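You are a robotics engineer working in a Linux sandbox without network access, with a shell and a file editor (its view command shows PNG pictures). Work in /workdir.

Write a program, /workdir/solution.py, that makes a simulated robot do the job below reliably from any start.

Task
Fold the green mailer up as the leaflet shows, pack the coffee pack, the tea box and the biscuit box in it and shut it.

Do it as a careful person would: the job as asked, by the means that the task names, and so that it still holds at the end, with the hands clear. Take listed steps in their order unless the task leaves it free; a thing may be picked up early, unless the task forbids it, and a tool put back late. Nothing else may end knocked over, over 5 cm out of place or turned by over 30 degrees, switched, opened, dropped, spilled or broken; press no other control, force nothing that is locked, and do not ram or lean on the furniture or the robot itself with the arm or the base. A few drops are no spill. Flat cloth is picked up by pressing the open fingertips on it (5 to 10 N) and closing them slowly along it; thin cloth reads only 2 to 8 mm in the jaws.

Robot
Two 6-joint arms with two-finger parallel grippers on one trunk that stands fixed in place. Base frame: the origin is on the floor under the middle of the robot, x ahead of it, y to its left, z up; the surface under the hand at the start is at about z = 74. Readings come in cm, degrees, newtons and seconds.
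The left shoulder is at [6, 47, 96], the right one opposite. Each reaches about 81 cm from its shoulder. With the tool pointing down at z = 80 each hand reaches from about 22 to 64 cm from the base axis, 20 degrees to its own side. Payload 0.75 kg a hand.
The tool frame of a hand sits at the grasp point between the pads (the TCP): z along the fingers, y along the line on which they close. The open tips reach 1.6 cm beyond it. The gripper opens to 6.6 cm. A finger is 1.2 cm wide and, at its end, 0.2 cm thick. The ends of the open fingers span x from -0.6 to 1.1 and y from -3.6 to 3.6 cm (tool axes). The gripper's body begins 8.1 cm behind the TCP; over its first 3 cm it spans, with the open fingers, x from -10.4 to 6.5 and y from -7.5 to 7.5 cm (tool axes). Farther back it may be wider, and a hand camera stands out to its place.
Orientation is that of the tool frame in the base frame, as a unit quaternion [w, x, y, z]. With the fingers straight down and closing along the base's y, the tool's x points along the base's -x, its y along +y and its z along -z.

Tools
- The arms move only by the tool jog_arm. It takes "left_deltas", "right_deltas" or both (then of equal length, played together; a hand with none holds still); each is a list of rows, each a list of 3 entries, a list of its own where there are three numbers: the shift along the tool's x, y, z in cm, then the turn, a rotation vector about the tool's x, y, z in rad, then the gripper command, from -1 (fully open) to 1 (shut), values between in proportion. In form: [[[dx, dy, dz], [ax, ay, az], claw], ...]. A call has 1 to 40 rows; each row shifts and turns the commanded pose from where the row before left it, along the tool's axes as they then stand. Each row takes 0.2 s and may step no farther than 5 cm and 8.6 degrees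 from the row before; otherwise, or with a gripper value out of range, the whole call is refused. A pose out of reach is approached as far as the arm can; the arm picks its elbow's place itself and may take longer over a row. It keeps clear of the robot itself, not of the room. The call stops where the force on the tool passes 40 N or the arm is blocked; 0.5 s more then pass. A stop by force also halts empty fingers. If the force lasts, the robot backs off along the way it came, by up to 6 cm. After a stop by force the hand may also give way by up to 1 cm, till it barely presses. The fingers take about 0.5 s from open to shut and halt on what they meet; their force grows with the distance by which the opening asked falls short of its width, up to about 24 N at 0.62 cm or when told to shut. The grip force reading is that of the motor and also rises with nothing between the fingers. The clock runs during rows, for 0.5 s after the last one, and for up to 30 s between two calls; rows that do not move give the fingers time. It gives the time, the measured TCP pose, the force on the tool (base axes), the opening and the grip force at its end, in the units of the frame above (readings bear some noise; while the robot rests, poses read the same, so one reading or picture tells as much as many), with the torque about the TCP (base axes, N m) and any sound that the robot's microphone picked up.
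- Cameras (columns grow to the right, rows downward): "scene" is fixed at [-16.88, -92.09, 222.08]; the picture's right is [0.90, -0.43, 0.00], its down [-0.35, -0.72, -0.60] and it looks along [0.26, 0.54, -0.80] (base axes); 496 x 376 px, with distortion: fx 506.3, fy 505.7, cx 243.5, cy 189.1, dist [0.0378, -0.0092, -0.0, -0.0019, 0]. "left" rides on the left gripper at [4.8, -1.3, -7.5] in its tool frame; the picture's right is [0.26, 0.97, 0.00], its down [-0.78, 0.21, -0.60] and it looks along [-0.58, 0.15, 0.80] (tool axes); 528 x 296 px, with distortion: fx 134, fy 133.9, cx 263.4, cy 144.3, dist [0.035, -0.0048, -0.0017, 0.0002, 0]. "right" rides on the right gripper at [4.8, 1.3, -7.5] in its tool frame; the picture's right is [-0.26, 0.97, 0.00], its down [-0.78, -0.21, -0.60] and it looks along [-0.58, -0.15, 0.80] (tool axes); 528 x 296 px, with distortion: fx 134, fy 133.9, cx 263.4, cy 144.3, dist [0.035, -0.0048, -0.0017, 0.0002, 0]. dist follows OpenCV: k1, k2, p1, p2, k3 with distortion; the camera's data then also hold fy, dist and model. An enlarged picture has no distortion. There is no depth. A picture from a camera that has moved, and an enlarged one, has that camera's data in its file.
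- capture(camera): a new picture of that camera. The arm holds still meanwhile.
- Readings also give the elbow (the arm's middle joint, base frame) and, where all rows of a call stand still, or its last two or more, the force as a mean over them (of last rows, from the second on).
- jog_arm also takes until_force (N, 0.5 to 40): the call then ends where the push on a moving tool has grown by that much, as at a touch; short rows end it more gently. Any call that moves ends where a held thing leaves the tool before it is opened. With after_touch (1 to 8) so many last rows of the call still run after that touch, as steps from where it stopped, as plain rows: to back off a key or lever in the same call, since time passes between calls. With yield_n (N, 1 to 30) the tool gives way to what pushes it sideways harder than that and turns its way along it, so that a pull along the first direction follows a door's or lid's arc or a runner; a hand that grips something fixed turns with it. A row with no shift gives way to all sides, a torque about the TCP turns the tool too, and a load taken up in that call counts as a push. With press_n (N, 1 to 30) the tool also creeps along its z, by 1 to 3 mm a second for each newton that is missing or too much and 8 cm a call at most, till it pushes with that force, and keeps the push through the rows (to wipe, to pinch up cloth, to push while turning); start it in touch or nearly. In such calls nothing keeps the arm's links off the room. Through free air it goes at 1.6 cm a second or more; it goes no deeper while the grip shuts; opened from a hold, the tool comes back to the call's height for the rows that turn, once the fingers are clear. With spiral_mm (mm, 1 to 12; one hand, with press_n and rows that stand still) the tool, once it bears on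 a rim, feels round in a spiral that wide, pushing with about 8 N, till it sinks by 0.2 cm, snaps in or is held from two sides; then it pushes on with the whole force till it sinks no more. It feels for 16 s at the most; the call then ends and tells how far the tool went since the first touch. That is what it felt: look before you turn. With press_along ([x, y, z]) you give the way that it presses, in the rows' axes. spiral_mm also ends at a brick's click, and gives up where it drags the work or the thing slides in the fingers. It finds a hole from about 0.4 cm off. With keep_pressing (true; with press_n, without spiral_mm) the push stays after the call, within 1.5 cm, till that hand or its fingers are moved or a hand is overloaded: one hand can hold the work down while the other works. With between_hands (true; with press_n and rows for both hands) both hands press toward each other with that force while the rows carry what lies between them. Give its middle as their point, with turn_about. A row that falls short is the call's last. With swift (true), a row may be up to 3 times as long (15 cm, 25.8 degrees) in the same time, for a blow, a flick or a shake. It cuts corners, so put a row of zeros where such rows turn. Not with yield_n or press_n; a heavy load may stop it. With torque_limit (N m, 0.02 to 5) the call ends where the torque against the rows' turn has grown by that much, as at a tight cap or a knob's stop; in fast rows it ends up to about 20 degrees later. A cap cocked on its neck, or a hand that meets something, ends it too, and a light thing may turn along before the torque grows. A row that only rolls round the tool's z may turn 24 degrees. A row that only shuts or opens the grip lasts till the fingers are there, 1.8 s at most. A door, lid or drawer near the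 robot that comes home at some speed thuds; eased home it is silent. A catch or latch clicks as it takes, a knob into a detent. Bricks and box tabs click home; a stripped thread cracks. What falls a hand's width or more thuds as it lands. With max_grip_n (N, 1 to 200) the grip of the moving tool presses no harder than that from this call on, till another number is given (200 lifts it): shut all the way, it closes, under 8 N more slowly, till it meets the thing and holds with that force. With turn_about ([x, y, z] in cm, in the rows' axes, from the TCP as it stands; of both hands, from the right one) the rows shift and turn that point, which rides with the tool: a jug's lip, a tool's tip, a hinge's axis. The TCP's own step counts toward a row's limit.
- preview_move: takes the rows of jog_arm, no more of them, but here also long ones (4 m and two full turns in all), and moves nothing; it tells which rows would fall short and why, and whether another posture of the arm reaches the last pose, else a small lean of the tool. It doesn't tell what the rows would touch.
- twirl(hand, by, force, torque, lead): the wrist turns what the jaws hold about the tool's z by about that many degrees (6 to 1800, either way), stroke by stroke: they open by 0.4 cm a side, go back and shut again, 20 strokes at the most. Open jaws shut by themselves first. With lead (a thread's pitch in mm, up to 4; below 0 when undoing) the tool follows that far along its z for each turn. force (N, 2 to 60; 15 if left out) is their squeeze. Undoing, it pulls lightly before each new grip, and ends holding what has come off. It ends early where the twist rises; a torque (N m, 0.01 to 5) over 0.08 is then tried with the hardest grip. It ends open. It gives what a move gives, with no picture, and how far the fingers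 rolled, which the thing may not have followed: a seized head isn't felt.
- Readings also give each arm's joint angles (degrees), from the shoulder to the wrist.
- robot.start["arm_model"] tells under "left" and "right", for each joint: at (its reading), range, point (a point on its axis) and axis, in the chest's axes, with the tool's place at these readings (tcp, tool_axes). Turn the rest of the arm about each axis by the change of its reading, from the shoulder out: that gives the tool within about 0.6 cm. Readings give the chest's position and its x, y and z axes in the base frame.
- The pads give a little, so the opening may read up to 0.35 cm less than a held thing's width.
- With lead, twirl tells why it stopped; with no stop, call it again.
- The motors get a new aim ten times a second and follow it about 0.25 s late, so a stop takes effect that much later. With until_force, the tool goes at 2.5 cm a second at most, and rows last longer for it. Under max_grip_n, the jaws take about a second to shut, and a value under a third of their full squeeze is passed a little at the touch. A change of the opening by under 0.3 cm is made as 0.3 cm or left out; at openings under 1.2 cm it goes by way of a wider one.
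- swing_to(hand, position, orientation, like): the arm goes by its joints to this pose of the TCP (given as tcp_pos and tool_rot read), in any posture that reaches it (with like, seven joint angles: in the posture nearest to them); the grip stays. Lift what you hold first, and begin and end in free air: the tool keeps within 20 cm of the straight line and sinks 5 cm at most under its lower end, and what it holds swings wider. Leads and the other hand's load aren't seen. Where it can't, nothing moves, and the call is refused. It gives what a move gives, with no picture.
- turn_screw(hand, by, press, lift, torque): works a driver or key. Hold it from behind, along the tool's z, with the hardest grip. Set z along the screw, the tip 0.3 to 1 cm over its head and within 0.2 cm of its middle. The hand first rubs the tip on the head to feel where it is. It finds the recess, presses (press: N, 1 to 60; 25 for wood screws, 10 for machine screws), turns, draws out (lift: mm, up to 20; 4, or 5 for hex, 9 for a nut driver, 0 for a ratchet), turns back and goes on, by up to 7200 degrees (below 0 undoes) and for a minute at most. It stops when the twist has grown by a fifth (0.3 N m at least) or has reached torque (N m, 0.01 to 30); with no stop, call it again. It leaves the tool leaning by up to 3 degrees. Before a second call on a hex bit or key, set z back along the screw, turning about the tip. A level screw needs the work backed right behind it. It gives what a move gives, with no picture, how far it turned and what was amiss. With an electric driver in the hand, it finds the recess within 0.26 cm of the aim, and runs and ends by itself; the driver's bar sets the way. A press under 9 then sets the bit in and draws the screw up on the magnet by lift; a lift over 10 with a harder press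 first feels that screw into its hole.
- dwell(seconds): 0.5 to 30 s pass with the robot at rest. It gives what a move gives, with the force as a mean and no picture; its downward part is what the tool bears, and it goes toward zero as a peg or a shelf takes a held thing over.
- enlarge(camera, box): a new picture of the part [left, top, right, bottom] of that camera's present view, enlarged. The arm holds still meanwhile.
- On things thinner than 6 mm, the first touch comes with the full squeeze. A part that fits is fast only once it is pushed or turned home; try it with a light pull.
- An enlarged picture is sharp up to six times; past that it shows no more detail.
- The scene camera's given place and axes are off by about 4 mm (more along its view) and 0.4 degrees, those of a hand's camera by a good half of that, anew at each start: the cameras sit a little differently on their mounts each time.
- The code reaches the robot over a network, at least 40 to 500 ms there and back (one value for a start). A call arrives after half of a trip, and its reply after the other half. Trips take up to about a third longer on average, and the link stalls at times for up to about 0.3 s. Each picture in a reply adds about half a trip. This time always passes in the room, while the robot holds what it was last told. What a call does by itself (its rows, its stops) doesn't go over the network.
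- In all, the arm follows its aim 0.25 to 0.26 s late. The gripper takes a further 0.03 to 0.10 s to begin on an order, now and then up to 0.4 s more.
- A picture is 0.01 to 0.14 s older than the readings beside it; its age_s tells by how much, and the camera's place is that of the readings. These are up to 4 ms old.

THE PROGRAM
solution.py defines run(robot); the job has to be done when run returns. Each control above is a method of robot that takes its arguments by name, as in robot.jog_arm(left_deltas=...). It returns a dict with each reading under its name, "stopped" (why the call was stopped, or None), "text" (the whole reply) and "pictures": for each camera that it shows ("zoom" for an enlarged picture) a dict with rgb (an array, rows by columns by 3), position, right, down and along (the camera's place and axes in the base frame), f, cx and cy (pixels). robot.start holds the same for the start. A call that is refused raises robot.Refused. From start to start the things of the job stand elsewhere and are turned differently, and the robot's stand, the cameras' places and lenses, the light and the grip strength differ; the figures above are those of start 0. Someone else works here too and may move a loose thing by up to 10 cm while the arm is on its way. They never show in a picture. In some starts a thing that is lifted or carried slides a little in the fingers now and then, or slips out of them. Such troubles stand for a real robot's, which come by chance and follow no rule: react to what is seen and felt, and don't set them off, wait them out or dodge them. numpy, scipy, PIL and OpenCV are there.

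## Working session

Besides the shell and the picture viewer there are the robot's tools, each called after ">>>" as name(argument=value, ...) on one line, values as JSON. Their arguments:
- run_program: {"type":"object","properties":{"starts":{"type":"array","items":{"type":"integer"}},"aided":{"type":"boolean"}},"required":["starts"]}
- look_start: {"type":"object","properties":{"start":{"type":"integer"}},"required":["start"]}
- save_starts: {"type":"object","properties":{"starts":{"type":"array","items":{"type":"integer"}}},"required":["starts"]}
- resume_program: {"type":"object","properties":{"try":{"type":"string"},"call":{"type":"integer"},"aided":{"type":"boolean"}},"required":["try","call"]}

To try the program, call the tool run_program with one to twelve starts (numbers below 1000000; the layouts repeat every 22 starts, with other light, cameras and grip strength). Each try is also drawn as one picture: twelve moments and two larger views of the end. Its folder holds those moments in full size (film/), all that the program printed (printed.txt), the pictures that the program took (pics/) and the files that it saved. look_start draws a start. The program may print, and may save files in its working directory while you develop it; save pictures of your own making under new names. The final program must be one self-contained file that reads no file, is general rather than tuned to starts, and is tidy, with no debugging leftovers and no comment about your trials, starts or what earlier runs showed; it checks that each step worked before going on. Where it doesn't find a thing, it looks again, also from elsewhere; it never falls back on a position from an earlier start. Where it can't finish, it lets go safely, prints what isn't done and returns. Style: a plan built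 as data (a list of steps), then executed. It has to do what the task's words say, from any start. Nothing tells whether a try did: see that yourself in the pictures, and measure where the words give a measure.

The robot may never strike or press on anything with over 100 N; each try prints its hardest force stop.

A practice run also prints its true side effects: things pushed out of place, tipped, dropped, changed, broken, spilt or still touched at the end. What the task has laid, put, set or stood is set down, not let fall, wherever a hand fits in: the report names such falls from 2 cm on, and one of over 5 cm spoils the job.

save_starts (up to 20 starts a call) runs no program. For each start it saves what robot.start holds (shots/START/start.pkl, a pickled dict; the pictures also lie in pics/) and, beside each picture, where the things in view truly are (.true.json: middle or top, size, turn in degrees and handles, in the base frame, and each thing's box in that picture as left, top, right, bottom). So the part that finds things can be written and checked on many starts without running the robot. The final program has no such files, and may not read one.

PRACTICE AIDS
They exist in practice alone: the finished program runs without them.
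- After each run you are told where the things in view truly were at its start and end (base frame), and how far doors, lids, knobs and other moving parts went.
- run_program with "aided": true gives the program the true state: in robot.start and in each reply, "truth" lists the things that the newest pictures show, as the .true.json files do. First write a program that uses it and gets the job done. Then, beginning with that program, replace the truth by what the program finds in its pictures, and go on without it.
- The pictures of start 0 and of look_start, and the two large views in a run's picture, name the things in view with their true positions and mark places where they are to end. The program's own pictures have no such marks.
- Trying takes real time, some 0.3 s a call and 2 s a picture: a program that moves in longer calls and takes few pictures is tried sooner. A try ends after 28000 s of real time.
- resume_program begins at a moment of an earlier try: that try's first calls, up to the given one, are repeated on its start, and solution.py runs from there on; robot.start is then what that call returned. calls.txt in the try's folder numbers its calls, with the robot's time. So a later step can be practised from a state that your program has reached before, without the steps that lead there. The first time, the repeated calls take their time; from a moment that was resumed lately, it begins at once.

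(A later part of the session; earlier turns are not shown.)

```bash
cd /workdir && cat src/a_core.py src/dev.py
```

```text
"""Folds a roll-end mailer from its flat blank, packs three goods in it and shuts it.

Lengths are in cm and angles in degrees. The box frame has its origin on the table under the
middle of the mailer's floor: u runs toward the lid, v to the left, w up.
"""
import re
from collections import Counter, namedtuple
from itertools import product

import cv2
import numpy as np
from scipy.ndimage import map_coordinates
from scipy.optimize import least_squares
from scipy.spatial import ConvexHull
from scipy.spatial.distance import cdist
from scipy.spatial.transform import Rotation

TABLE = 74.0
HANDS = ('left', 'right')
SIDE = {'left': 1, 'right': -1}
OTHER = {'left': 'right', 'right': 'left'}
OPEN, SHUT = -1.0, 1.0
X, Y, Z = np.eye(3)


class Trouble(Exception):
    """A step did not go as planned."""


# ---------------------------------------------------------------- geometry

def vec(*a):
    return np.array(a, float)


def unit(v):
    return np.asarray(v, float) / np.linalg.norm(v)


def cos(deg):
    return np.cos(np.radians(deg))


def sin(deg):
    return np.sin(np.radians(deg))


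def turn(axis, deg):
    """Matrix of a turn about an axis."""
    return cv2.Rodrigues(unit(axis) * np.radians(deg))[0]


def turn_by(degs):
    """Matrix of a rotation vector given in degrees."""
    return cv2.Rodrigues(np.radians(np.asarray(degs, float)))[0]


def rotvec(R):
    return Rotation.from_matrix(R).as_rotvec()


def lean(toward, deg, spin=0.0):
    """Fingers down, the wrist leaning by deg toward an azimuth, then rolled by spin.

    With no spin the jaws close level and the hand's camera is on the lower side."""
    d = vec(cos(toward), sin(toward), 0)
    z = -d * sin(deg) - Z * cos(deg)
    x = d * cos(deg) - Z * sin(deg)
    return np.column_stack([x, np.cross(z, x), z]) @ turn(Z, spin)


DOWN = lean(180, 0)


def tilt(toward_u, toward_v, roll=0.0):
    """Fingers down, rolled about the upright, then with the wrist leaning toward u and v.

    With no roll the jaws close along v and the hand's camera is on the side of -u."""
    return turn_by([-toward_v, toward_u, 0]) @ turn(Z, roll) @ DOWN


def mirrored(hand, R):
    """Tool axes given for the left hand, for either hand."""
    m = np.diag([1.0, SIDE[hand], 1.0])
    return m @ R @ m


# push is the force, in newtons and base axes, that the fingertips are to exert on what they touch.
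Pose = namedtuple('Pose', 'p R grip push', defaults=[np.zeros(3)])


def backed(pose, by):
    """The pose drawn back along the fingers."""
    return pose._replace(p=pose.p - by * pose.R[:, 2], push=np.zeros(3))


def shifted(pose, by):
    return pose._replace(p=pose.p + by, push=np.zeros(3))


def jaw_gap(grip):
    return 3.3 * (1 - grip)


def fingertip(grip=SHUT, finger=0):
    return vec(0.2, finger * (jaw_gap(grip) / 2 + 0.1), 1.6)


def grip_for(gap):
    return float(np.clip(1 - gap / 3.3, OPEN, SHUT))


# ---------------------------------------------------------------- arms

class Arm:
    """Kinematics of one arm, with the errors that part its true pose from its readings."""

    UPPER, FORE, HAND, CRANK = 30.59, 30.0, 20.0, 11.31
    LOW = vec(-170, -100, 5, -170, -100, -172)
    HIGH = vec(170, 68, 172, 170, 122, 172)
    TOOL = np.array([[0, 0, 1.0], [0, 1, 0], [-1, 0, 0]])
    GIVE = vec(0.38, 0.2, 0.2, 0.45, 0.3, 0.8)  # degrees for one N m
    # Spread of the errors: joint zeros, stand's tilt, stand's place, camera's turn, camera's place.
    SPREAD = vec(1, 1.2, 1.2, 3, 2.5, 2.5, .3, .3, .3, .3, .15, .25, .25, .25, .22, .15, .25)

    def __init__(self, name):
        self.name = name
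        self.mirror = np.diag([1.0, -SIDE[name], 1.0])
        self.shoulder = vec(6, 47 * SIDE[name], 96)
        self.errors = np.zeros(17)
        self.lag = Lag()

    def links(self, q):
        """Elbow, wrist, tool place and tool axes for joint angles."""
        rise, dip = 90 - q[1] - self.CRANK, q[1] + q[2] - 90
        out = vec(cos(q[0]), sin(q[0]), 0)
        elbow = self.UPPER * (out * cos(rise) + Z * sin(rise))
        wrist = elbow + self.FORE * (out * cos(dip) - Z * sin(dip))
        R = turn(Z, q[0]) @ turn(Y, dip) @ turn(X, q[3]) @ turn(Y, q[4]) @ turn(X, q[5]) @ self.TOOL
        m, s = self.mirror, self.shoulder
        return s + m @ elbow, s + m @ wrist, s + m @ (wrist + self.HAND * R[:, 2]), m @ R @ m

    def read_pose(self, q):
        return self.links(q)[2:]

    def true_pose(self, q, errors=None):
        e = self.errors if errors is None else errors
        p, R = self.read_pose(q + e[:6])
        tilt = turn_by([e[6], e[7], 0])
        return self.shoulder + tilt @ (p - self.shoulder) + e[8:11], tilt @ R

    def joints_for(self, p, R, near=None, bend=0):
        """The readings at which the tool truly has this pose; None if there are none."""
        e, m = self.errors, self.mirror
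        tilt = turn_by([e[6], e[7], 0]).T
        R = m @ tilt @ R @ m
        d = m @ tilt @ (p - e[8:11] - self.shoulder) - self.HAND * R[:, 2]
        reach, far = np.hypot(d[0], d[1]), np.linalg.norm(d)
        if far > self.UPPER + self.FORE - 0.1:
            return None
        swing = np.degrees(np.arctan2(d[1], d[0]))
        rise = np.degrees(np.arctan2(d[2], reach)
                          + np.arccos((self.UPPER ** 2 + far ** 2 - self.FORE ** 2) / (2 * self.UPPER * far)))
        dip = np.degrees(np.arctan2(self.UPPER * sin(rise) - d[2], reach - self.UPPER * cos(rise)))
        M = (turn(Z, swing) @ turn(Y, dip)).T @ R @ self.TOOL.T
        a, b, c = np.degrees([np.arctan2(M[1, 0], -M[2, 0]), np.arccos(np.clip(M[0, 0], -1, 1)),
                              np.arctan2(M[0, 1], M[0, 2])])
        wrists = [vec(a, b, c), vec(a % 360 - 180, -b, c % 360 - 180)]
        if bend:
            wrist = wrists[bend < 0]
        elif near is None:
            wrist = min(wrists, key=lambda w: abs(w[0]))
        else:
            wrists = [w + 360 * np.round((near[3:] - w) / 360) for w in wrists]
            wrist = min(wrists, key=lambda w: np.abs(w - near[3:]).sum())
        shoulder = 90 - rise - self.CRANK
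        q = np.r_[swing, shoulder, dip + 90 - shoulder, wrist] - e[:6]
        return q if (q > self.LOW).all() and (q < self.HIGH).all() else None

    def has_play(self, pose):
        """Whether a pose is reached with every joint well inside its range, and clear of the robot's body."""
        q = self.joints_for(pose.p, pose.R)
        return (q is not None and np.minimum(q - self.LOW, self.HIGH - q).min() > 8
                and body_distance(arm_points(self, q, pose.grip)).min() > 1)

    def strain(self, q, push):
        """How far the joints' aim must lie beyond q for the fingertips to exert a force."""
        if not push.any():
            return np.zeros(6)
        work = [push @ (p + R @ fingertip()) for p, R in map(self.read_pose, [q, *(q + 0.01 * np.eye(6))])]
        return self.GIVE * (np.array(work[1:]) - work[0]) / np.radians(0.01) / 100

    def load(self, q):
        """Rough share of its full weight that each joint bears."""
        dip = q[1] + q[2] - 90
        hand = self.mirror @ self.links(q)[3][:, 2]
        out, across = vec(cos(q[0]), sin(q[0]), 0), vec(-sin(q[0]), cos(q[0]), 0)
        elbow = 0.75 * cos(dip) + 0.25 * hand @ out
        return vec(0, 0.55 * sin(q[1] + self.CRANK) + 0.5 * elbow, elbow,
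                   hand @ across * cos(dip), hand @ out * cos(q[3]), 0)


class Lag:
    """How far each joint comes to rest off its aim, by its load and the way it last went."""

    GUESS = np.array([[0, 0, -.15, 0], [.1, .5, -.5, -.5], [0, 0, -.45, 0],
                      [0, 0, -.2, 0], [0, 0, -.2, 0], [0, 0, -.3, 0]])
    TRUST = vec(0.3, 0.15, 0.5, 0.5)

    def __init__(self):
        self.weight = np.tile(np.diag(self.TRUST), (6, 1, 1))
        self.moment = self.GUESS * self.TRUST
        self.gain = self.GUESS.copy()

    @staticmethod
    def terms(load, way):
        return np.column_stack([np.ones(6), load, way, way * load])

    def expect(self, load, way):
        return (self.terms(load, way) * self.gain).sum(1)

    def learn(self, load, way, found):
        t = self.terms(load, way)
        self.weight += t[:, :, None] * t[:, None, :]
        self.moment += t * found[:, None]
        self.gain = np.linalg.solve(self.weight, self.moment[:, :, None])[:, :, 0]


class Rig:
    """Moves the hands along true paths, making up for the arms' errors and friction."""

    ROWS = 40

    def __init__(self, robot):
        self.robot = robot
        self.arms = {h: Arm(h) for h in HANDS}
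        self.now = robot.start
        self.aim, self.goal, self.push, self.way, self.turned_at, self.bias = {}, {}, {}, {}, {}, {}
        self.grip = {h: OPEN for h in HANDS}
        self.astray = set()
        self.clicks = 0
        for h in HANDS:
            self.adopt(h)

    def call(self, name, **args):
        try:
            reply = getattr(self.robot, name)(**args)
        except self.robot.Refused as refusal:
            raise Trouble(f'{name} was refused: {refusal}') from None
        if 'left_joint angles' in reply:
            self.now = reply
        self.clicks += sum(line.count('click') for line in reply['text'].splitlines() if line.startswith('heard'))
        return reply

    def wait(self, seconds):
        self.call('dwell', seconds=seconds)

    def joints(self, hand):
        return np.delete(np.array(self.now[hand + '_joint angles'], float), 2)

    def pose(self, hand):
        """Where the tool truly is."""
        return Pose(*self.arms[hand].true_pose(self.joints(hand)), self.grip[hand])

    def tip(self, hand, pose=None):
        pose = pose or self.pose(hand)
        return pose.p + pose.R @ fingertip()

    def target(self, hand):
        """Where the tool was last sent."""
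        return Pose(*self.arms[hand].true_pose(self.goal[hand]), self.grip[hand])

    def gap(self, hand):
        return self.now[hand + '_grip_width']

    def adopt(self, hand):
        """Takes the pose that is read, less its sag, as the pose that is commanded."""
        arm, q = self.arms[hand], self.joints(hand)
        self.aim[hand], self.goal[hand] = arm.read_pose(q - 0.8 * arm.lag.expect(arm.load(q), np.zeros(6))), q
        self.push[hand], self.way[hand], self.turned_at[hand], self.bias[hand] = np.zeros(3), np.zeros(6), q, 0
        self.astray.add(hand)

    def swing(self, hand, q):
        """Sends an arm through free air by an absolute command, so that its aim is known exactly."""
        p, R = self.arms[hand].read_pose(q)
        reply = self.call('swing_to', hand=hand, position=p.tolist(), like=np.insert(q, 2, 0).tolist(),
                          orientation=np.roll(Rotation.from_matrix(R).as_quat(), 1).tolist())
        self.adopt(hand)
        if reply['stopped']:
            raise Trouble(f"the {hand} arm was stopped: {reply['stopped']}")
        self.aim[hand], self.goal[hand] = (p, R), q
        self.astray.discard(hand)

    def solve(self, hand, pose, near=None, bend=0):
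        q = self.arms[hand].joints_for(pose.p, pose.R, near, bend)
        if q is None:
            raise Trouble(f'the {hand} hand cannot reach {np.round(pose.p)}')
        return q

    def line(self, hand, q0, end, count):
        """Joint angles at so many even steps of the straight way to a pose."""
        p0, R0 = self.arms[hand].true_pose(q0)
        spin, qs = np.degrees(rotvec(R0.T @ end.R)), [q0]
        for t in np.linspace(0, 1, count + 1)[1:]:
            qs.append(self.solve(hand, Pose(p0 + (end.p - p0) * t, R0 @ turn_by(spin * t), end.grip), qs[-1]))
        return qs

    def rows_for(self, hand, qs, step, turn_step):
        """How many rows a way needs that is given by evenly spaced joint angles."""
        poses = [self.arms[hand].read_pose(q) for q in qs]
        return (len(qs) - 1) * max(max(np.linalg.norm(p1 - p) / step,
                                       np.degrees(np.linalg.norm(rotvec(R.T @ R1))) / turn_step,
                                       np.abs(q1 - q).max() / 12)
                                   for (p, R), (p1, R1), q, q1 in zip(poses, poses[1:], qs, qs[1:]))

    def move(self, paths, step=3.0, turn_step=6.0, rest=0, **options):
        """Takes each hand through its poses in straight lines, the hands keeping pace."""
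        paths = {h: [w] if isinstance(w, Pose) else list(w) for h, w in paths.items()}
        tracks = {h: [(self.goal[h], self.grip[h], self.push[h])] for h in paths}
        for i in range(max(map(len, paths.values()))):
            ends = {h: w[min(i, len(w) - 1)] for h, w in paths.items()}
            count = max(max(self.rows_for(h, self.line(h, tracks[h][-1][0], end, 6), step, turn_step),
                            np.linalg.norm(end.push - tracks[h][-1][2]) / 4, 1) for h, end in ends.items())
            count = int(np.ceil(count - 1e-3))
            for h, end in ends.items():
                q0, _, push0 = tracks[h][-1]
                pushes = np.linspace(push0, end.push, count + 1)
                tracks[h] += [(q, end.grip, push) for q, push in zip(self.line(h, q0, end, count), pushes)][1:]
        self.play({h: t[1:] + t[-1:] * rest for h, t in tracks.items()}, **options)

    def steer(self, routes, grips, **options):
        """Takes each arm evenly through its sets of joint angles."""
        tracks = {h: [self.goal[h]] for h in routes}
        self.bias.update(dict.fromkeys(routes, 0))
        for i in range(max(map(len, routes.values()))):
            ends = {h: r[min(i, len(r) - 1)] for h, r in routes.items()}
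            count = max(self.rows_for(h, np.linspace(tracks[h][-1], q, 13), 3.5, 7.0) for h, q in ends.items())
            for h, q in ends.items():
                tracks[h] += list(np.linspace(tracks[h][-1], q, int(count) + 2)[1:])
        self.play({h: [(q, grips[h], np.zeros(3)) for q in t[1:] + t[-1:]] for h, t in tracks.items()}, **options)

    def row(self, hand, goal, grip, push):
        """The row that takes a hand's joints on to their goal."""
        arm = self.arms[hand]
        q = goal + self.bias[hand] + arm.strain(goal, push)
        went = q - self.turned_at[hand]
        moved = np.abs(went) > 0.1
        self.way[hand] = np.where(moved, np.sign(went), self.way[hand])
        self.turned_at[hand] = q - np.clip(went, -0.1, 0.1)
        p0, R0 = self.aim[hand]
        p, R = arm.read_pose(q - arm.lag.expect(arm.load(q), self.way[hand]))
        shift, spin = R0.T @ (p - p0), rotvec(R0.T @ R)
        shift *= min(1, 4.95 / (np.linalg.norm(shift) + 1e-9))
        spin *= min(1, np.radians(8.5) / (np.linalg.norm(spin) + 1e-9))
        self.aim[hand] = p0 + R0 @ shift, R0 @ turn_by(np.degrees(spin))
        self.goal[hand], self.grip[hand], self.push[hand] = goal, grip, push
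        return [shift.tolist(), spin.tolist(), float(grip)]

    def play(self, tracks, carrying=False, **options):
        """Sends the tracks as rows.

        Card that slips off a fingertip does not end them, and a push that comes out too hard is eased."""
        length, first, stops, ease = len(next(iter(tracks.values()))), 0, 0, 1.0
        while first < length:
            rows = {h + '_deltas': [self.row(h, q, grip, ease * push) for q, grip, push in t[first:first + self.ROWS]]
                    for h, t in tracks.items()}
            reply = self.call('jog_arm', **rows, **options)
            if 'out of reach' in reply['text']:
                self.astray.update(tracks)
                for h in tracks:
                    if not self.push[h].any():
                        self.adopt(h)
            stopped = reply['stopped']
            if not stopped:
                first += self.ROWS
                continue
            row, stops = re.search(r'row (\d+)', stopped), stops + 1
            first = min(first + (int(row[1]) - 1 if row else 0), length - 1)
            for h in HANDS:
                self.grip[h] = tracks.setdefault(h, [(self.goal[h], self.grip[h], self.push[h])] * length)[first][1]
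                self.adopt(h)
            hardest = max(np.linalg.norm(t[first][2]) for h, t in tracks.items() if OTHER[h] + ' hand)' not in stopped)
            if 'force on the tool' in stopped and ease * hardest > 15:
                ease *= 0.7
            elif 'left the tool' not in stopped or carrying or stops > 8:
                raise Trouble(f'an arm was stopped: {stopped}')

    def trim(self, hand, **options):
        """Brings a hand in free air closer to its goal, by a bias that lasts until it is steered elsewhere."""
        for _ in range(3):
            if np.linalg.norm(self.tip(hand) - self.tip(hand, self.target(hand))) > 0.13:
                self.bias[hand] = np.clip(self.bias[hand] + 0.8 * (self.goal[hand] - self.joints(hand)), -1.5, 1.5)
                self.move({hand: self.target(hand)}, rest=1, **options)

    def learn(self, hand):
        """Notes how far a hand at rest in free air is off its aim."""
        arm, goal = self.arms[hand], self.goal[hand]
        load, way = arm.load(goal), self.way[hand]
        arm.lag.learn(load, way, self.joints(hand) - goal + arm.lag.expect(load, way))


import pickle, os, traceback, time
np.set_printoptions(precision=2,suppress=True,linewidth=200)
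_log=open('log.txt','w')
def print(*a):
    _log.write(' '.join(str(v) for v in a).replace("'",'')+'\n'); _log.flush()
ABBR={'green mailer '+k:k for k in PANELS}
for _s in HANDS: ABBR[f'green mailer {_s} lid wing']=_s+' wing'
ABBR['green mailer tuck flap']='flap'
def short(n): return ''.join(w[0] for w in n.split()).upper() if ' ' in n else n.upper()
class DEV: n=0; truth={}; fresh=set(); off=np.zeros(3); resume=None; stop=None; said={}; t0=time.time(); pics=0; verbose=0; job=None
def note_truth(r):
    for t in r.get('truth') or []: DEV.truth[t['name']]=t; DEV.fresh.add(t['name'])
_call=Rig.call
def call(s,name,**a):
    DEV.n+=1; r=_call(s,name,**a); note_truth(r); DEV.pics+=name in('capture','enlarge')
    extra=[l for l in r['text'].split('\n') if not l.startswith(('time:','left_','right_','chest','stop')) and 'joints allow' not in l]
    if r.get('stopped'): print('   STOP',DEV.n,r['stopped'][:80])
    if extra and name in('jog_arm','swing_to','dwell'): print('   TEXT',DEV.n,str(extra)[:200])
    if name=='jog_arm' and not r.get('stopped') and DEV.job and DEV.job.box:
        for h in HANDS:
            if h+'_deltas' in a:
                d=s.pose(h).p-s.target(h).p
                if np.linalg.norm(d)>(0 if DEV.verbose else 1.0) and not getattr(DEV,'spy',0): print(f'   off #{DEV.n}',h[0],'tip',DEV.job.box.local(s.tip(h)),'d',d@DEV.job.box.R,'F',(vec(*r[h+'_ft_force'])@DEV.job.box.R).round(),'gap',s.gap(h))
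    if getattr(DEV,'spy',0) and name in('jog_arm','dwell','swing_to'):
        n=DEV.n; call(s,'capture',camera='scene'); [call(s,'capture',camera=h) for h in getattr(DEV,'eyes',())]; T={ABBR[k]:t['now'] for k,t in DEV.truth.items() if 'now' in t and k in ABBR}; S=DEV.__dict__.get('spied',{}); DEV.spied=S
        o=' '.join(f'{short(k)}={v:.0f}' for k,v in T.items() if abs(v-S.get(k,0))>=getattr(DEV,'fine',2)); S.update({k:v for k,v in T.items() if abs(v-S.get(k,0))>=getattr(DEV,'fine',2)})
        hs=[h for h in HANDS if h+'_deltas' in a]; B=DEV.job.box; t=DEV.truth['green mailer']
        print(f'    #{n}',name[:3],*[f"{h[0]} {B.local(s.tip(h)).round(1)} d{((s.pose(h).p-s.target(h).p)@B.R).round(1)} F{(vec(*r[h+'_ft_force'])@B.R).round()} g{s.gap(h)}" for h in hs],'|',o,'M',(true_place()+DEV.off-B.place).round(1),t['tilt'] or '')
    return r
Rig.call=call
_move=Rig.move
def move(s,paths,*a,**k):
    paths={h:[w] if isinstance(w,Pose) else list(w) for h,w in paths.items()}
    if not(getattr(DEV,'spy',0) and getattr(DEV,'split',0)): return _move(s,paths,*a,**k)
    for i in range(max(map(len,paths.values()))): _move(s,{h:w[min(i,len(w)-1)] for h,w in paths.items()},*a,**k)
Rig.move=move
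_vinit=View.__init__
def vinit(s,*a): _vinit(s,*a); s.n=DEV.n; s.pic={k:a[0].get(k) for k in ('rgb','f','cx','cy','position','right','down','along','fy','dist') if k in a[0]}
View.__init__=vinit
class Pk(pickle.Pickler):
    def persistent_id(s,o):
        if isinstance(o,type) and globals().get(o.__name__) is o: return o.__name__
        if o is getattr(DEV,'robot',DEV): return '#robot'
class Unpk(pickle.Unpickler):
    def persistent_load(s,k): return getattr(DEV,'robot',None) if k=='#robot' else globals()[k]
def dump(o,f):
    with open(f,'wb') as fh: Pk(fh).dump(o)
def load(f): return Unpk(open(f,'rb')).load()
def true_folds():
    T={ABBR[n]:t['now'] for n,t in DEV.truth.items() if 'now' in t and n in ABBR}
    for h in HANDS: T[h+' inner wall']=(T.get(h+' inner wall',0)+T.pop(h+' wall top',0))/2
    return T
def true_place(name='green mailer'):
    t=DEV.truth[name]; return vec(*t['centre'][:2],t['yaw']+90)
def meta(views): return [(v.n,v.arm and v.arm.name,v.camera,v.pic,v.q) for v in views]
_fit=fit_mailer
_look=Cell.look
def look(s,*a):
    DEV.spy=0; DEV.fresh=set(); DEV.looking=(s.holder,s.box,s.seen); _look(s,*a)
Cell.look=look
def fit_mailer(views,expected,before,fixed):
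    T=true_folds(); fresh={ABBR.get(n) for n in DEV.fresh}; o=''
    if getattr(DEV,'cheat',0): m=Mailer(true_place()+DEV.off,{n:T[n] if n in fresh and n not in fixed else expected.folds[n] for n in FOLDS})
    else: m=_fit(views,expected,before,fixed)
    L=[round(likeness([v],m),2) for v in views]
    for n in FOLDS:
        a,b=m.folds[n],T.get(n,0) if DEV.truth else m.folds[n]
        if abs(b-DEV.said.get(n,0))>4 or abs(a-b)>5 and n in fresh:
            o+=f" {short(n)}={a:.0f}"+((f"/{b:.0f}"*int(abs(a-b)>2) if n in fresh else f"/({b:.0f})")+'!'*int(abs(a-b)>10 and n in fresh) if DEV.truth else ''); DEV.said[n]=b
    e=f" err {(m.place-true_place()-DEV.off+180)%360-180}"*(not getattr(DEV,'cheat',0))+(f" TILT {DEV.truth['green mailer']['tilt']}" if DEV.truth['green mailer']['tilt'] else '') if DEV.truth else ''
    print(f'   look #{DEV.n}',m.place.round(1),e,[float(l) for l in L],o)
    dump(dict(step=DEV.step,holder=DEV.job.holder,goods=[(g.name,g.place,g.base) for g in DEV.job.goods.values()],views=meta(views),expected=(expected.place,expected.folds),before=(before.place,before.folds),seen=(DEV.job.seen.place,DEV.job.seen.folds),fixed=set(fixed),fit=(m.place,m.folds),truth=(true_place()+DEV.off,T,fresh) if DEV.truth else None),f'look_{DEV.n:03}.pkl')
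    return m
_cal=calibrate
def calibrate(arms,views,blank):
    m=_cal(arms,views,blank)
    if DEV.truth: DEV.off=(m.place-true_place()+180)%360-180
    print('   cal',blank.place,m.place,'off',DEV.off,np.sort([likeness([v],m) for v in views])[[0,1,3,10]],[arms[h].errors[:6] for h in HANDS]); return m
_like=likeness
_rec=Cell.recognise
def recognise(s,name,views,near=None):
    g=_rec(s,name,views,near); e=''
    if g and name in DEV.truth:
        e=g.place-true_place(name)-DEV.off; e[2]=(e[2]+90)%180-90; e=f"err {e}"+(f" TILT {DEV.truth[name]['tilt']}" if DEV.truth[name]['tilt'] else '')
    print(f'   good #{DEV.n}',name[:3],len(views),g and (g.place.round(1) if not g.base else f'in {s.box.local(g.origin)[:2]} {(g.place[2]-s.box.place[2]+90)%180-90:.0f}'),g and round(likeness(views,g),2),e,'SIDE'*int(bool(g and g.size[1]<4)))
    dump(dict(name=name,views=meta(views),near=near,box=(s.box.place,s.box.folds),locked=set(s.locked),truth=true_place(name)+DEV.off if name in DEV.truth else None),f'good_{DEV.n:03}_{name[:3]}.pkl')
    return g
Cell.recognise=recognise
_route=Cell.route
def route(s,hand,end,grip):
    r=_route(s,hand,end,grip); st=s.rig.goal[hand]
    c=[s.clearance(hand,q,grip) for a,b in zip([st]+r,r) for q in np.linspace(a,b,int(np.abs(b-a).max()/4)+2)]
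    if min(c)<min(1.5,c[0]-.4,c[-1]-.4) or DEV.verbose>1: print(f'   route #{DEV.n}',hand,len(r),f'{c[0]:.1f} {min(c):.1f} {c[-1]:.1f}',end.round())
    return r
Cell.route=route
_perform=perform
class Halt(Exception): pass
def perform(job,step):
    DEV.step=step.name
    DEV.spy=any(step.name.startswith(n) for n in getattr(DEV,'watch',()))
    if DEV.stop and step.name.startswith(DEV.stop): raise Halt
    now,job.rig.now=job.rig.now,None
    dump((job,step.name,{k:getattr(DEV,k) for k in('n','truth','off','said')}),f'state_{DEV.n:03}.pkl'); job.rig.now=now
    print(f"[{DEV.n}] {step.name}  t={now['time']:.0f}"); _perform(job,step)
def run(robot):
    DEV.robot=robot; plan=make_plan()
    try:
        if DEV.resume:
            def when(f):
                n=int(f[-7:-4]); return float([l for l in open(os.path.dirname(f)+'/calls.txt') if l.split()[0]==str(n)][0].split()[1])
            f,opts=min(DEV.resume,key=lambda r:abs(when(r[0])-robot.start['time'])); exec(opts,globals()); plan=make_plan(); print('from',f[-28:])
            job,name,d=load(f); job.rig.now=robot.start; job.rig.__dict__.setdefault('bias',dict.fromkeys(HANDS,0))
            for k,v in d.items(): setattr(DEV,k,v)
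            plan=plan[[s.name for s in plan].index(getattr(DEV,'first',name)):]
            plan=[s._replace(needs=s.needs if s.needs in [t.name for t in plan] else None) for s in plan]
        else: job=Job(robot)
        DEV.job=job; note_truth(robot.start)
        undone=execute(job,plan)
        DEV.spy=0
        if not DEV.resume: attempt('clearing the hands',job.unclamp,lambda:job.park(*HANDS))
        print('UNDONE',undone[0].name) if undone else print('ALL DONE')
        job.close_up()
    except Halt: pass
    except Exception: print(traceback.format_exc()[-1200:])
    print(f'calls {DEV.n} pics {DEV.pics} real {time.time()-DEV.t0:.0f} cpu {time.process_time():.0f}')
```

```bash
cd /workdir && cat src/b_box.py; cat sm.py st2.sh rs.sh
```

```text
# ---------------------------------------------------------------- the mailer

CARD = 0.3
Panel = namedtuple('Panel', 'parent pivot axis outline')


def blank_panels():
    """The panels of the flat blank, each with the crease on which it hangs."""
    def both(half):
        return np.array(half + [(u, -v) for u, v in half[::-1]])

    notch = [(-12.45 + 1.07 * cos(a), 1.07 * sin(a)) for a in (15, 45, 70, 90)]
    corner = [(27.75 + 2.3 * sin(a), 6.45 + 2.3 * cos(a)) for a in (0, 22, 45, 68, 90)]
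    ear = np.array([(6.45, 10.02), (6.47, 15.33), (6.87, 15.7), (10.65, 15.7), (11.95, 13.2), (12.13, 10.02)])
    wing = np.array([(12.65, 9.25), (12.82, 10.08), (13.25, 10.92), (14.02, 11.92), (14.8, 12.58),
                     (16.12, 13.58), (17.7, 14.55), (21.87, 14.55), (23.72, 9.25)])
    outer = np.array([(-6.28, 10.3), (-6.28, 16.65), (6.28, 16.65), (6.28, 10.3)])
    top = np.array([(-5.85, 16.65), (-5.83, 17.32), (5.83, 17.32), (5.85, 16.65)])
    inner = np.array([(-5.83, 17.32), (-5.58, 23.42), (5.58, 23.42), (5.83, 17.32)])
    panels = {
        'floor': Panel(None, None, None, both([(-6.15, 10.3), (6.15, 10.3)])),
        'front wall': Panel('floor', (-6.15, 0), Y, both(notch + [(-12.45, 10.02), (-6.15, 10.02)])),
        'back wall': Panel('floor', (6.15, 0), -Y, both([(6.15, 10.02), (12.45, 10.02)])),
        'lid': Panel('back wall', (12.45, 0), -Y, both([(12.45, 9.25), (24.42, 9.25)])),
        'flap': Panel('lid', (24.42, 0), -Y, both([(24.42, 8.75)] + corner)),
    }
    for side, s in SIDE.items():
        panels[side + ' front ear'] = Panel('front wall', (0, s * 10.0), s * X, ear * (-1, s))
        panels[side + ' back ear'] = Panel('back wall', (0, s * 10.0), s * X, ear * (1, s))
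        panels[side + ' wing'] = Panel('lid', (0, s * 9.18), s * X, wing * (1, s))
        panels[side + ' outer wall'] = Panel('floor', (0, s * 10.32), s * X, outer * (1, s))
        panels[side + ' wall top'] = Panel(side + ' outer wall', (0, s * 16.62), s * X, top * (1, s))
        panels[side + ' inner wall'] = Panel(side + ' wall top', (0, s * 17.32), s * X, inner * (1, s))
    return panels


PANELS = blank_panels()
FOLDS = [name for name in PANELS if name != 'floor' and 'top' not in name]  # a wall's top bends as its inner wall does
HULLS = {name: ConvexHull(panel.outline).equations for name, panel in PANELS.items()}


class Thing:
    """Something that lies at a place: x, y and the turn of its u axis."""

    def __init__(self, place, height=TABLE):
        self.place = np.array(place, float)
        self.origin, self.R = vec(place[0], place[1], height), turn(Z, place[2])

    def point(self, *uvw):
        return self.origin + self.R @ vec(*uvw)

    def local(self, p):
        return (p - self.origin) @ self.R

    def pose(self, uvw, R, grip=SHUT, finger=0, push=(0, 0, 0)):
        """The tool pose that puts a fingertip at a point; point, axes and push in the thing's frame.

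        finger is 1 or -1 for the finger on that side of the tool's y, 0 for the middle."""
        R = self.R @ R
        return Pose(self.point(*uvw) - R @ fingertip(grip, finger), R, grip, self.R @ vec(*push))

    def on_the_way(self, place, count):
        """The thing at so many even steps of its way to a place."""
        return [self.at(p) for p in np.linspace(self.place, place, count + 1)[1:]]


class Mailer(Thing):
    """Where the mailer lies and how far each of its creases is folded."""

    name, base = 'mailer', 0.0

    def __init__(self, place, folds=None):
        super().__init__(place)
        self.folds = {**dict.fromkeys(FOLDS, 0.0), **(folds or {})}
        self.frames = {'floor': (self.R, self.origin)}
        for name, panel in list(PANELS.items())[1:]:
            R = turn(panel.axis, self.folds[name.replace('wall top', 'inner wall')])
            pivot = vec(*panel.pivot, CARD / 2)
            R0, t0 = self.frames[panel.parent]
            self.frames[name] = R0 @ R, t0 + R0 @ (pivot - R @ pivot)

    def at(self, place):
        return Mailer(place, self.folds)

    def but(self, folds):
        return Mailer(self.place, {**self.folds, **folds})

    def spot(self, panel, u, v, inward=0.0):
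        """Where a point of the flat blank has got to, in the box frame."""
        R, t = self.frames[panel]
        return self.local(t + R @ vec(u, v, CARD / 2 + inward))

    def axes(self, panel):
        """How a panel has turned, in the box frame."""
        return self.R.T @ self.frames[panel][0]

    def faces(self):
        return [t + PANELS[name].outline @ R[:, :2].T + R[:, 2] * CARD / 2 for name, (R, t) in self.frames.items()]

    def distance(self, points):
        """How far each point is from the nearest panel."""
        nearest = np.inf
        for name, (R, t) in self.frames.items():
            p, hull = (points - t) @ R, HULLS[name]
            beside = np.maximum((p[:, :2] @ hull[:, :2].T + hull[:, 2]).max(1), 0)
            nearest = np.minimum(nearest, np.hypot(beside, p[:, 2] - CARD / 2))
        return nearest


SIZES = {'tea box': (8.5, 5.0, 3.0), 'biscuit box': (9.0, 4.8, 2.6), 'coffee pack': (8.8, 5.2, 3.2)}


class Good(Thing):
    """One of the goods, with its length along u; base is the height of its bottom over the table."""

    def __init__(self, name, place, base=0.0, size=None):
        super().__init__(place, TABLE + base)
        self.name, self.base, self.size = name, base, vec(*(SIZES[name] if size is None else size))

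    def at(self, place, base=None):
        return Good(self.name, place, self.base if base is None else base, self.size)

    def corners(self):
        return self.origin + (np.array(list(product((-0.5, 0.5), (-0.5, 0.5), (0, 1)))) * self.size) @ self.R.T

    def faces(self):
        return [self.corners()]

    def distance(self, points):
        beyond = np.abs(self.local(points) - Z * self.size / 2) - self.size / 2
        return np.linalg.norm(np.maximum(beyond, 0), axis=1)


# ---------------------------------------------------------------- room to move

def hand_points(grip):
    """Points on the hull of a hand, in its tool frame."""
    half = jaw_gap(grip) / 2
    finger = [(0.2, 0.1, 1.6), *product((-1.3, 1.2), (0, 1.3), [-1]), *product((-2.3, 1.6), (0, 2.6), [-3.5]),
              *product((-2.9, 2.6), (0, 2.6), [-6])]
    return np.array([(x, s * (half + y), z) for x, y, z in finger for s in (1, -1)]
                    + list(product((-1.8, 1.8), np.linspace(-7.5, 7.5, 7), (-8.1, -10.3)))
                    + list(product((4, 6.5), (-2.5, 0, 2.5), (-7.3, -9.7)))
                    + list(product((-11.4, -8.5, -5.5), (-2.2, 2.2), (-8.4, -12)))
                    + list(product((-2.6, 2.6), (-2.6, 2.6), (-13, -16, -19, -22))))


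def arm_points(arm, q, grip):
    """Points on the hull of a hand and its forearm, in the base frame."""
    p, R = arm.true_pose(q)
    elbow, wrist = arm.links(q + arm.errors[:6])[:2]
    forearm = np.linspace(wrist, elbow, 8)[:, None] + 3.2 * np.vstack([np.eye(3), -np.eye(3)])
    return np.vstack([p + hand_points(grip) @ R.T, forearm.reshape(-1, 3)])


def body_distance(points):
    """How far each point is from the robot's base plate and from the feet of its arms."""
    x, y, z = points.T
    plate = np.hypot(np.maximum(x - 17.2, 0), np.maximum(z - 84.2, 0)) + np.minimum(np.maximum(x - 17.2, z - 84.2), 0)
    foot = np.linalg.norm([x - 6, np.abs(y) - 47, np.maximum(z - 99, 0)], axis=0) - np.interp(z, (89, 95), (10.8, 7.6))
    return np.minimum(plate, foot)


def room_distance(points):
    """How far each point is from the robot's body, the table, the leaflet and the side wall."""
    x, y, z = points.T
    leaflet = 0.83 * (62 + 0.68 * (z - TABLE) - x)
    return np.minimum.reduce([body_distance(points), z - TABLE, leaflet, 60 - y])
"""sm.py RUN : compact summary of each start's log"""
import sys,glob,re
for d in sorted(glob.glob(f'/workdir/runs/{sys.argv[1]}_start*'),key=lambda d:int(d.split('start')[-1])):
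    L=open(d+'/log.txt').read().split('\n'); steps=[]; notes=[]
    for l in L:
        m=re.match(r'\[(\d+)\] (.*?)  t=',l)
        if m: steps.append((m[2],m[1]))
        elif l.startswith(('   STOP','   TEXT')):
            if 'heard' not in l and 'left the tool' not in l: notes.append(re.sub(r'approached as far as the arm can: |\(1 is at the shoulder\)|"','',l.strip())[:int(sys.argv[2]) if sys.argv[2:] else 110])
        elif l and not l.startswith((' ','calls','UNDONE','ALL')): notes.append(f'@{steps[-1][1] if steps else 0} '+l[:90])
    names=[s for s,_ in steps]
    rep=[f"{n}×{names.count(n)}@{dict(steps[::-1])[n]}" for n in dict.fromkeys(names) if names.count(n)>1]
    print('==',d.split('start')[-1],[l for l in L if l.startswith(('UNDONE','ALL'))],L[-2][:40],'|','; '.join(rep).replace(' the ',' '))
    for n in notes[:5]: print('     ',n)
#!/bin/bash
# st2.sh RUN start from to : log lines of steps that begin between two call numbers
awk -v a=$3 -v b=$4 '/^\[[0-9]+\]/{n=substr($1,2)+0} n>=a&&n<=b' /workdir/runs/$1_start$2/log.txt | cut -c1-${5:-185}
#!/bin/bash
# rs.sh "run call python" "run call python" ...
cd /workdir; L="DEV.resume=[]"
for a in "$@"; do read r n rest <<< "$a"; L="$L; DEV.resume.append(('/workdir/runs/$r/state_$(printf %03d $n).pkl',\"\"\"$rest \"\"\"))"; done
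./mk.sh "$L"
```

```bash
cd /workdir && for r in 081 082 083; do for d in runs/${r}_start*; do echo "$d $(grep -A4 'raise the front wall' $d/log.txt | grep -v '^\[' | head -2 | cut -c1-150 | tr '\n' ' ')  PRE: $(grep -B1 'raise the front wall' $d/log.txt | head -1 | cut -c1-45)"; done; done
```

```text
runs/081_start10    off #214 r tip [-1.34  3.7   4.71] d [-0.52  0.86  0.54] F [-9. -9.  4.] gap 3.37    look #226 [43.7 -2.2  1.1]  err [-0.   -0.29  0.56] [0.98, 0.97, 0.98, 0.98, 0.98]  FW=78/76 BW=88   PRE:    look #208 [43.3 -2.  -0. ]  err [ 0.01 -0.
runs/081_start11    off #239 r tip [-1.38  3.78  4.28] d [-0.56  0.96  0.11] F [-9. -8.  3.] gap 3.36    route #242 left 3 2.3 1.4 2.4 [33. 17. 87. 16. 64. 27.]   PRE:    look #233 [43.3 -1.5  0.2]  err [0.07 0.16
runs/081_start12    off #208 r tip [-1.55  3.63  4.54] d [-0.73  0.8   0.37] F [-8. -7.  3.] gap 3.35    look #220 [43.3 -2.1  0.3]  err [-0.04 -0.04 -0.45] [0.99, 0.97, 0.99, 0.98, 0.95]  FW=78 BW=89   PRE:    look #202 [43.1 -2.  -0. ]  err [-0.03 -0.
runs/081_start13    look #284 [43.9 -1.7  2. ]  err [ 0.01 -0.02 -0.34] [0.99, 0.97, 0.99, 0.98, 0.96]  FW=76 BW=90    look #296 [42.3 -1.9 12.2]  err [-0.05  0.03 -0.19] [0.99, 0.99, 0.96]  FW=90/88 LBE=-20/-41!   PRE:    look #266 [43.2 -1.5 -0.8]  err [ 0.    0.
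runs/081_start14    off #219 r tip [-1.53  3.71  4.7 ] d [-0.71  0.88  0.53] F [-8. -6.  4.] gap 3.36    look #231 [43.7 -2.   0.7]  err [-0.    0.01 -0.78] [0.99, 0.98, 0.98, 0.98, 0.93]  FW=78/75 BW=90   PRE:    look #213 [43.4 -1.8 -0.4]  err [-0.08  0.
runs/081_start15    off #238 r tip [-1.48  3.56  4.56] d [-0.66  0.73  0.39] F [-9. -6.  3.] gap 3.36    look #250 [43.3 -1.9  0.9]  err [0.05 0.13 0.7 ] [0.98, 0.98, 0.99, 0.98, 0.97]  FW=79/77 BW=90   PRE:    look #232 [43.  -1.8  0.3]  err [0.11 0.12
runs/081_start16    off #222 r tip [-1.63  3.35  4.75] d [-0.8   0.53  0.58] F [-8. -6.  4.] gap 3.34    look #234 [43.3 -1.8  0.7]  err [-0.05  0.1   0.24] [0.99, 0.98, 0.99, 0.98, 0.97]  FW=76/74 BW=85   PRE:    look #216 [43.  -1.6 -0.2]  err [-0.07  0.
runs/081_start9    off #201 r tip [-1.67  3.54  4.63] d [-0.85  0.71  0.45] F [-8. -6.  4.] gap 3.35    look #213 [43.3 -1.7 -0.4]  err [0.04 0.12 0.13] [0.99, 0.98, 1.0, 0.99, 0.98]  FW=77 BW=86   PRE:    look #195 [43.1 -1.7 -0.6]  err [ 0.03  0.
runs/082_start17    off #243 r tip [-1.61  3.37  4.58] d [-0.78  0.55  0.41] F [-8. -6.  4.] gap 3.35    look #255 [43.4 -2.   0.1]  err [ 0.01 -0.    0.7 ] [0.99, 0.97, 0.98, 0.97, 0.97]  FW=77 BW=91   PRE:    look #237 [43.1 -1.8 -0.6]  err [-0.01 -0.
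runs/082_start18   PRE: 
runs/082_start19    off #220 r tip [-1.63  3.61  4.21] d [-0.79  0.78  0.04] F [-8. -7.  4.] gap 3.34    look #232 [43.2 -1.6 -0.8]  err [0.03 0.1  0.2 ] [0.98, 0.98, 0.99, 0.98, 0.97]  FW=79 BW=90   PRE:    look #214 [43.  -1.6 -1. ]  err [ 0.02  0.
runs/082_start22    off #247 r tip [-1.38  3.52  4.63] d [-0.55  0.7   0.46] F [-9. -8.  4.] gap 3.35    look #259 [43.4 -2.1  1.1]  err [0.05 0.05 0.23] [0.99, 0.98, 0.99, 0.98, 0.98]  FW=78 BW=91   PRE:    look #241 [43.2 -2.   0.5]  err [0.01 0.04
runs/082_start23    off #197 r tip [-1.44  3.66  4.32] d [-0.61  0.84  0.15] F [-9. -9.  3.] gap 3.34    look #209 [43.8 -2.   0.4]  err [ 0.06 -0.    0.35] [0.99, 0.98, 0.99, 0.98, 0.97]  FW=81/78 BW=90   PRE:    look #191 [43.4 -1.8 -0.2]  err [-0.01 -0.
runs/082_start27    off #252 r tip [-1.74  3.54  4.41] d [-0.91  0.72  0.24] F [-10.  -7.   2.] gap 3.4    route #255 left 3 1.8 1.4 3.0 [33. 17. 87. 15. 68. 30.]   PRE:    look #246 [42.9 -2.3  0.6]  err [-0.11 -0.
runs/082_start31    off #230 r tip [-1.36  3.53  4.75] d [-0.54  0.71  0.58] F [-10.  -8.   5.] gap 3.39    look #242 [47.3 -3.  13.2]  err [-0.01  0.06 -0.19] [0.99, 0.98, 1.0, 0.98, 0.94]  FW=59 BW=90   PRE:    look #224 [43.3 -2.   0.2]  err [ 0.06  0.
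runs/082_start9    off #223 r tip [-1.51  3.71  4.63] d [-0.68  0.88  0.46] F [-9. -7.  3.] gap 3.35    look #235 [43.3 -1.9  0.4]  err [ 0.03  0.11 -0.11] [0.99, 0.99, 0.99, 0.98, 0.98]  FW=78 BW=90   PRE:    look #217 [43.3 -1.9  0.2]  err [ 0.04  0.
runs/083_start18    off #230 r tip [-1.57  3.55  4.6 ] d [-0.75  0.72  0.43] F [-10.  -8.   4.] gap 3.38    look #242 [42.5 -3.9  5.5]  err [0.05 0.04 0.49] [0.99, 0.98, 0.98, 0.98, 0.96]  FW=77 BW=91   PRE:    look #224 [43.2 -2.6  0.5]  err [-0.07  0.
runs/083_start24    look #252 [43.3 -2.3  1.8]  err [-0.   -0.01 -0.45] [0.98, 0.97, 0.98, 0.97, 0.94]  FW=81/79 BW=85    look #264 [41.8 -2.  11.3]  err [-0.06 -0.    0.02] [0.99, 0.97, 0.95]  FW=92/89   PRE:    look #234 [43.1 -2.3  1.3]  err [-0.09 -0.
runs/083_start25    off #265 r tip [-1.33  3.48  4.74] d [-0.51  0.65  0.57] F [ -9. -10.   5.] gap 3.37    look #277 [46.7 -3.2  8.9]  err [-0.    0.16  0.02] [0.99, 0.96, 0.99, 0.98, 0.94]  FW=64 BW=89   PRE:    look #259 [43.5 -2.  -0.3]  err [-0.01  0.
runs/083_start30    off #238 r tip [-1.45  3.63  4.45] d [-0.63  0.8   0.28] F [ -9. -10.   4.] gap 3.36    look #250 [43.6 -1.9 -1.5]  err [-0.07  0.03  0.33] [0.99, 0.97, 0.99, 0.98, 0.95]  FW=79 BW=85   PRE:    look #232 [43.2 -1.6 -1.6]  err [-0.09  0.
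runs/083_start31    off #225 r tip [-1.41  3.61  4.47] d [-0.59  0.79  0.3 ] F [-9. -6.  4.] gap 3.36    look #237 [43.6 -2.1  1.4]  err [ 0.04 -0.01 -0.06] [0.98, 0.99, 0.99, 0.98, 0.95]  FW=80/78   PRE:    look #219 [43.3 -1.9 -0. ]  err [ 0.06  0.
runs/083_start32    off #221 r tip [-1.3   3.56  4.67] d [-0.47  0.73  0.5 ] F [-9. -9.  4.] gap 3.34    look #233 [43.6 -2.4  1.3]  err [ 0.01 -0.26  0.57] [0.99, 0.97, 0.99, 0.98, 0.98]  FW=77 BW=91   PRE:    look #215 [43.1 -2.   0.9]  err [ 0.05 -0.
runs/083_start35    off #291 r tip [-1.69  3.35  4.28] d [-0.87  0.53  0.11] F [-11.  -9.   4.] gap 3.38    look #303 [46.4 -2.7 10. ]  err [-0.05  0.    0.66] [0.99, 0.97, 0.99, 0.99, 0.96]  FW=61 BW=89   PRE:    look #285 [43.  -1.6 -0.2]  err [-0.04 -0.
runs/083_start40    off #226 r tip [-1.52  3.69  4.63] d [-0.69  0.86  0.46] F [-10.  -9.   5.] gap 3.37    look #238 [45.7 -2.8  7.7]  err [0.02 0.15 0.71] [0.99, 0.97, 0.98, 0.97, 0.95]  FW=66 BW=85   PRE:    look #220 [43.2 -2.1 -0.1]  err [0.03 0.13
```

```bash
cd /workdir && ./st2.sh 083 30 600 720 200; diff <(sed -n '/def raise_front_wall/,/def fold_ear/p' old/src_081/e_fold.py) <(sed -n '/def raise_front_wall/,/def fold_ear/p' src/e_fold.py)
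```

```text
[620] draw the box near  t=1462
   look #636 [37.4 -3.1 -4. ]  err [-0.07 -0.04 -0.25] [0.98, 0.94, 0.98, 0.97, 0.99] 
[636] tuck the flap in  t=1500
   look #653 [36.3 -2.3 -6.9]  err [-0.24 -0.06 -0.14] [0.99, 0.99, 0.99, 0.97, 0.99]  LID=51 FLAP=64
[653] tuck the flap in  t=1537
   look #670 [ 35.   -1.9 -10.4]  err [-0.21 -0.05 -0.63] [0.99, 0.99, 0.99, 0.97, 0.98]  LW=94/88
[670] tuck the flap in  t=1572
   STOP 677 stopped in row 4 (left hand): the held thing left the tool; the commanded pose i
   look #690 [ 34.6  -1.5 -11.5]  err [-0.13 -0.02  0.25] [0.98, 0.96, 0.98, 0.96, 0.96]  LID=68 FLAP=102
[690] press the lid shut  t=1609
   look #705 [ 34.6  -1.4 -11.7]  err [-0.15 -0.04  0.08] [0.98, 0.96, 0.97, 0.96, 0.96]  LID=92 FLAP=91/89
ALL DONE
calls 708 pics 207 real 1838 cpu 238
3c3,4
<             v, behind = np.interp(angle, [50, 110], [7.5, 2.8]), np.interp(angle, [0, 10, 90, 100], [-0.1, 0.1, 0.1, 0.2])
---
>             v = np.interp(angle, [50, 110], [7.5, 2.8])
>             behind = np.interp(angle, [0, 10, 90, 100], [-0.1, 0.1, 0.1, 0.2])
8c9
<         self.press_down('left', (2.4, 13.5), lean(90, 45), 26, -0.3, check=True)
---
>         self.press_down('left', (2.9, 13.5), lean(90, 45), 28, grip_for(5.4), check=True)
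11c12,13
<         rig.move({'right': [at(0, 6), at(10, 5.7), at(25, 5.4), at(40, 5.2), *map(at, span(40, 140, 12))]}, step=0.7, rest=1)
---
>         scoop = [at(0, 6), at(10, 5.7), at(25, 5.4), at(40, 5.2)]
>         rig.move({'right': [*scoop, *map(at, span(40, 140, 12))]}, step=0.7, rest=1)
```

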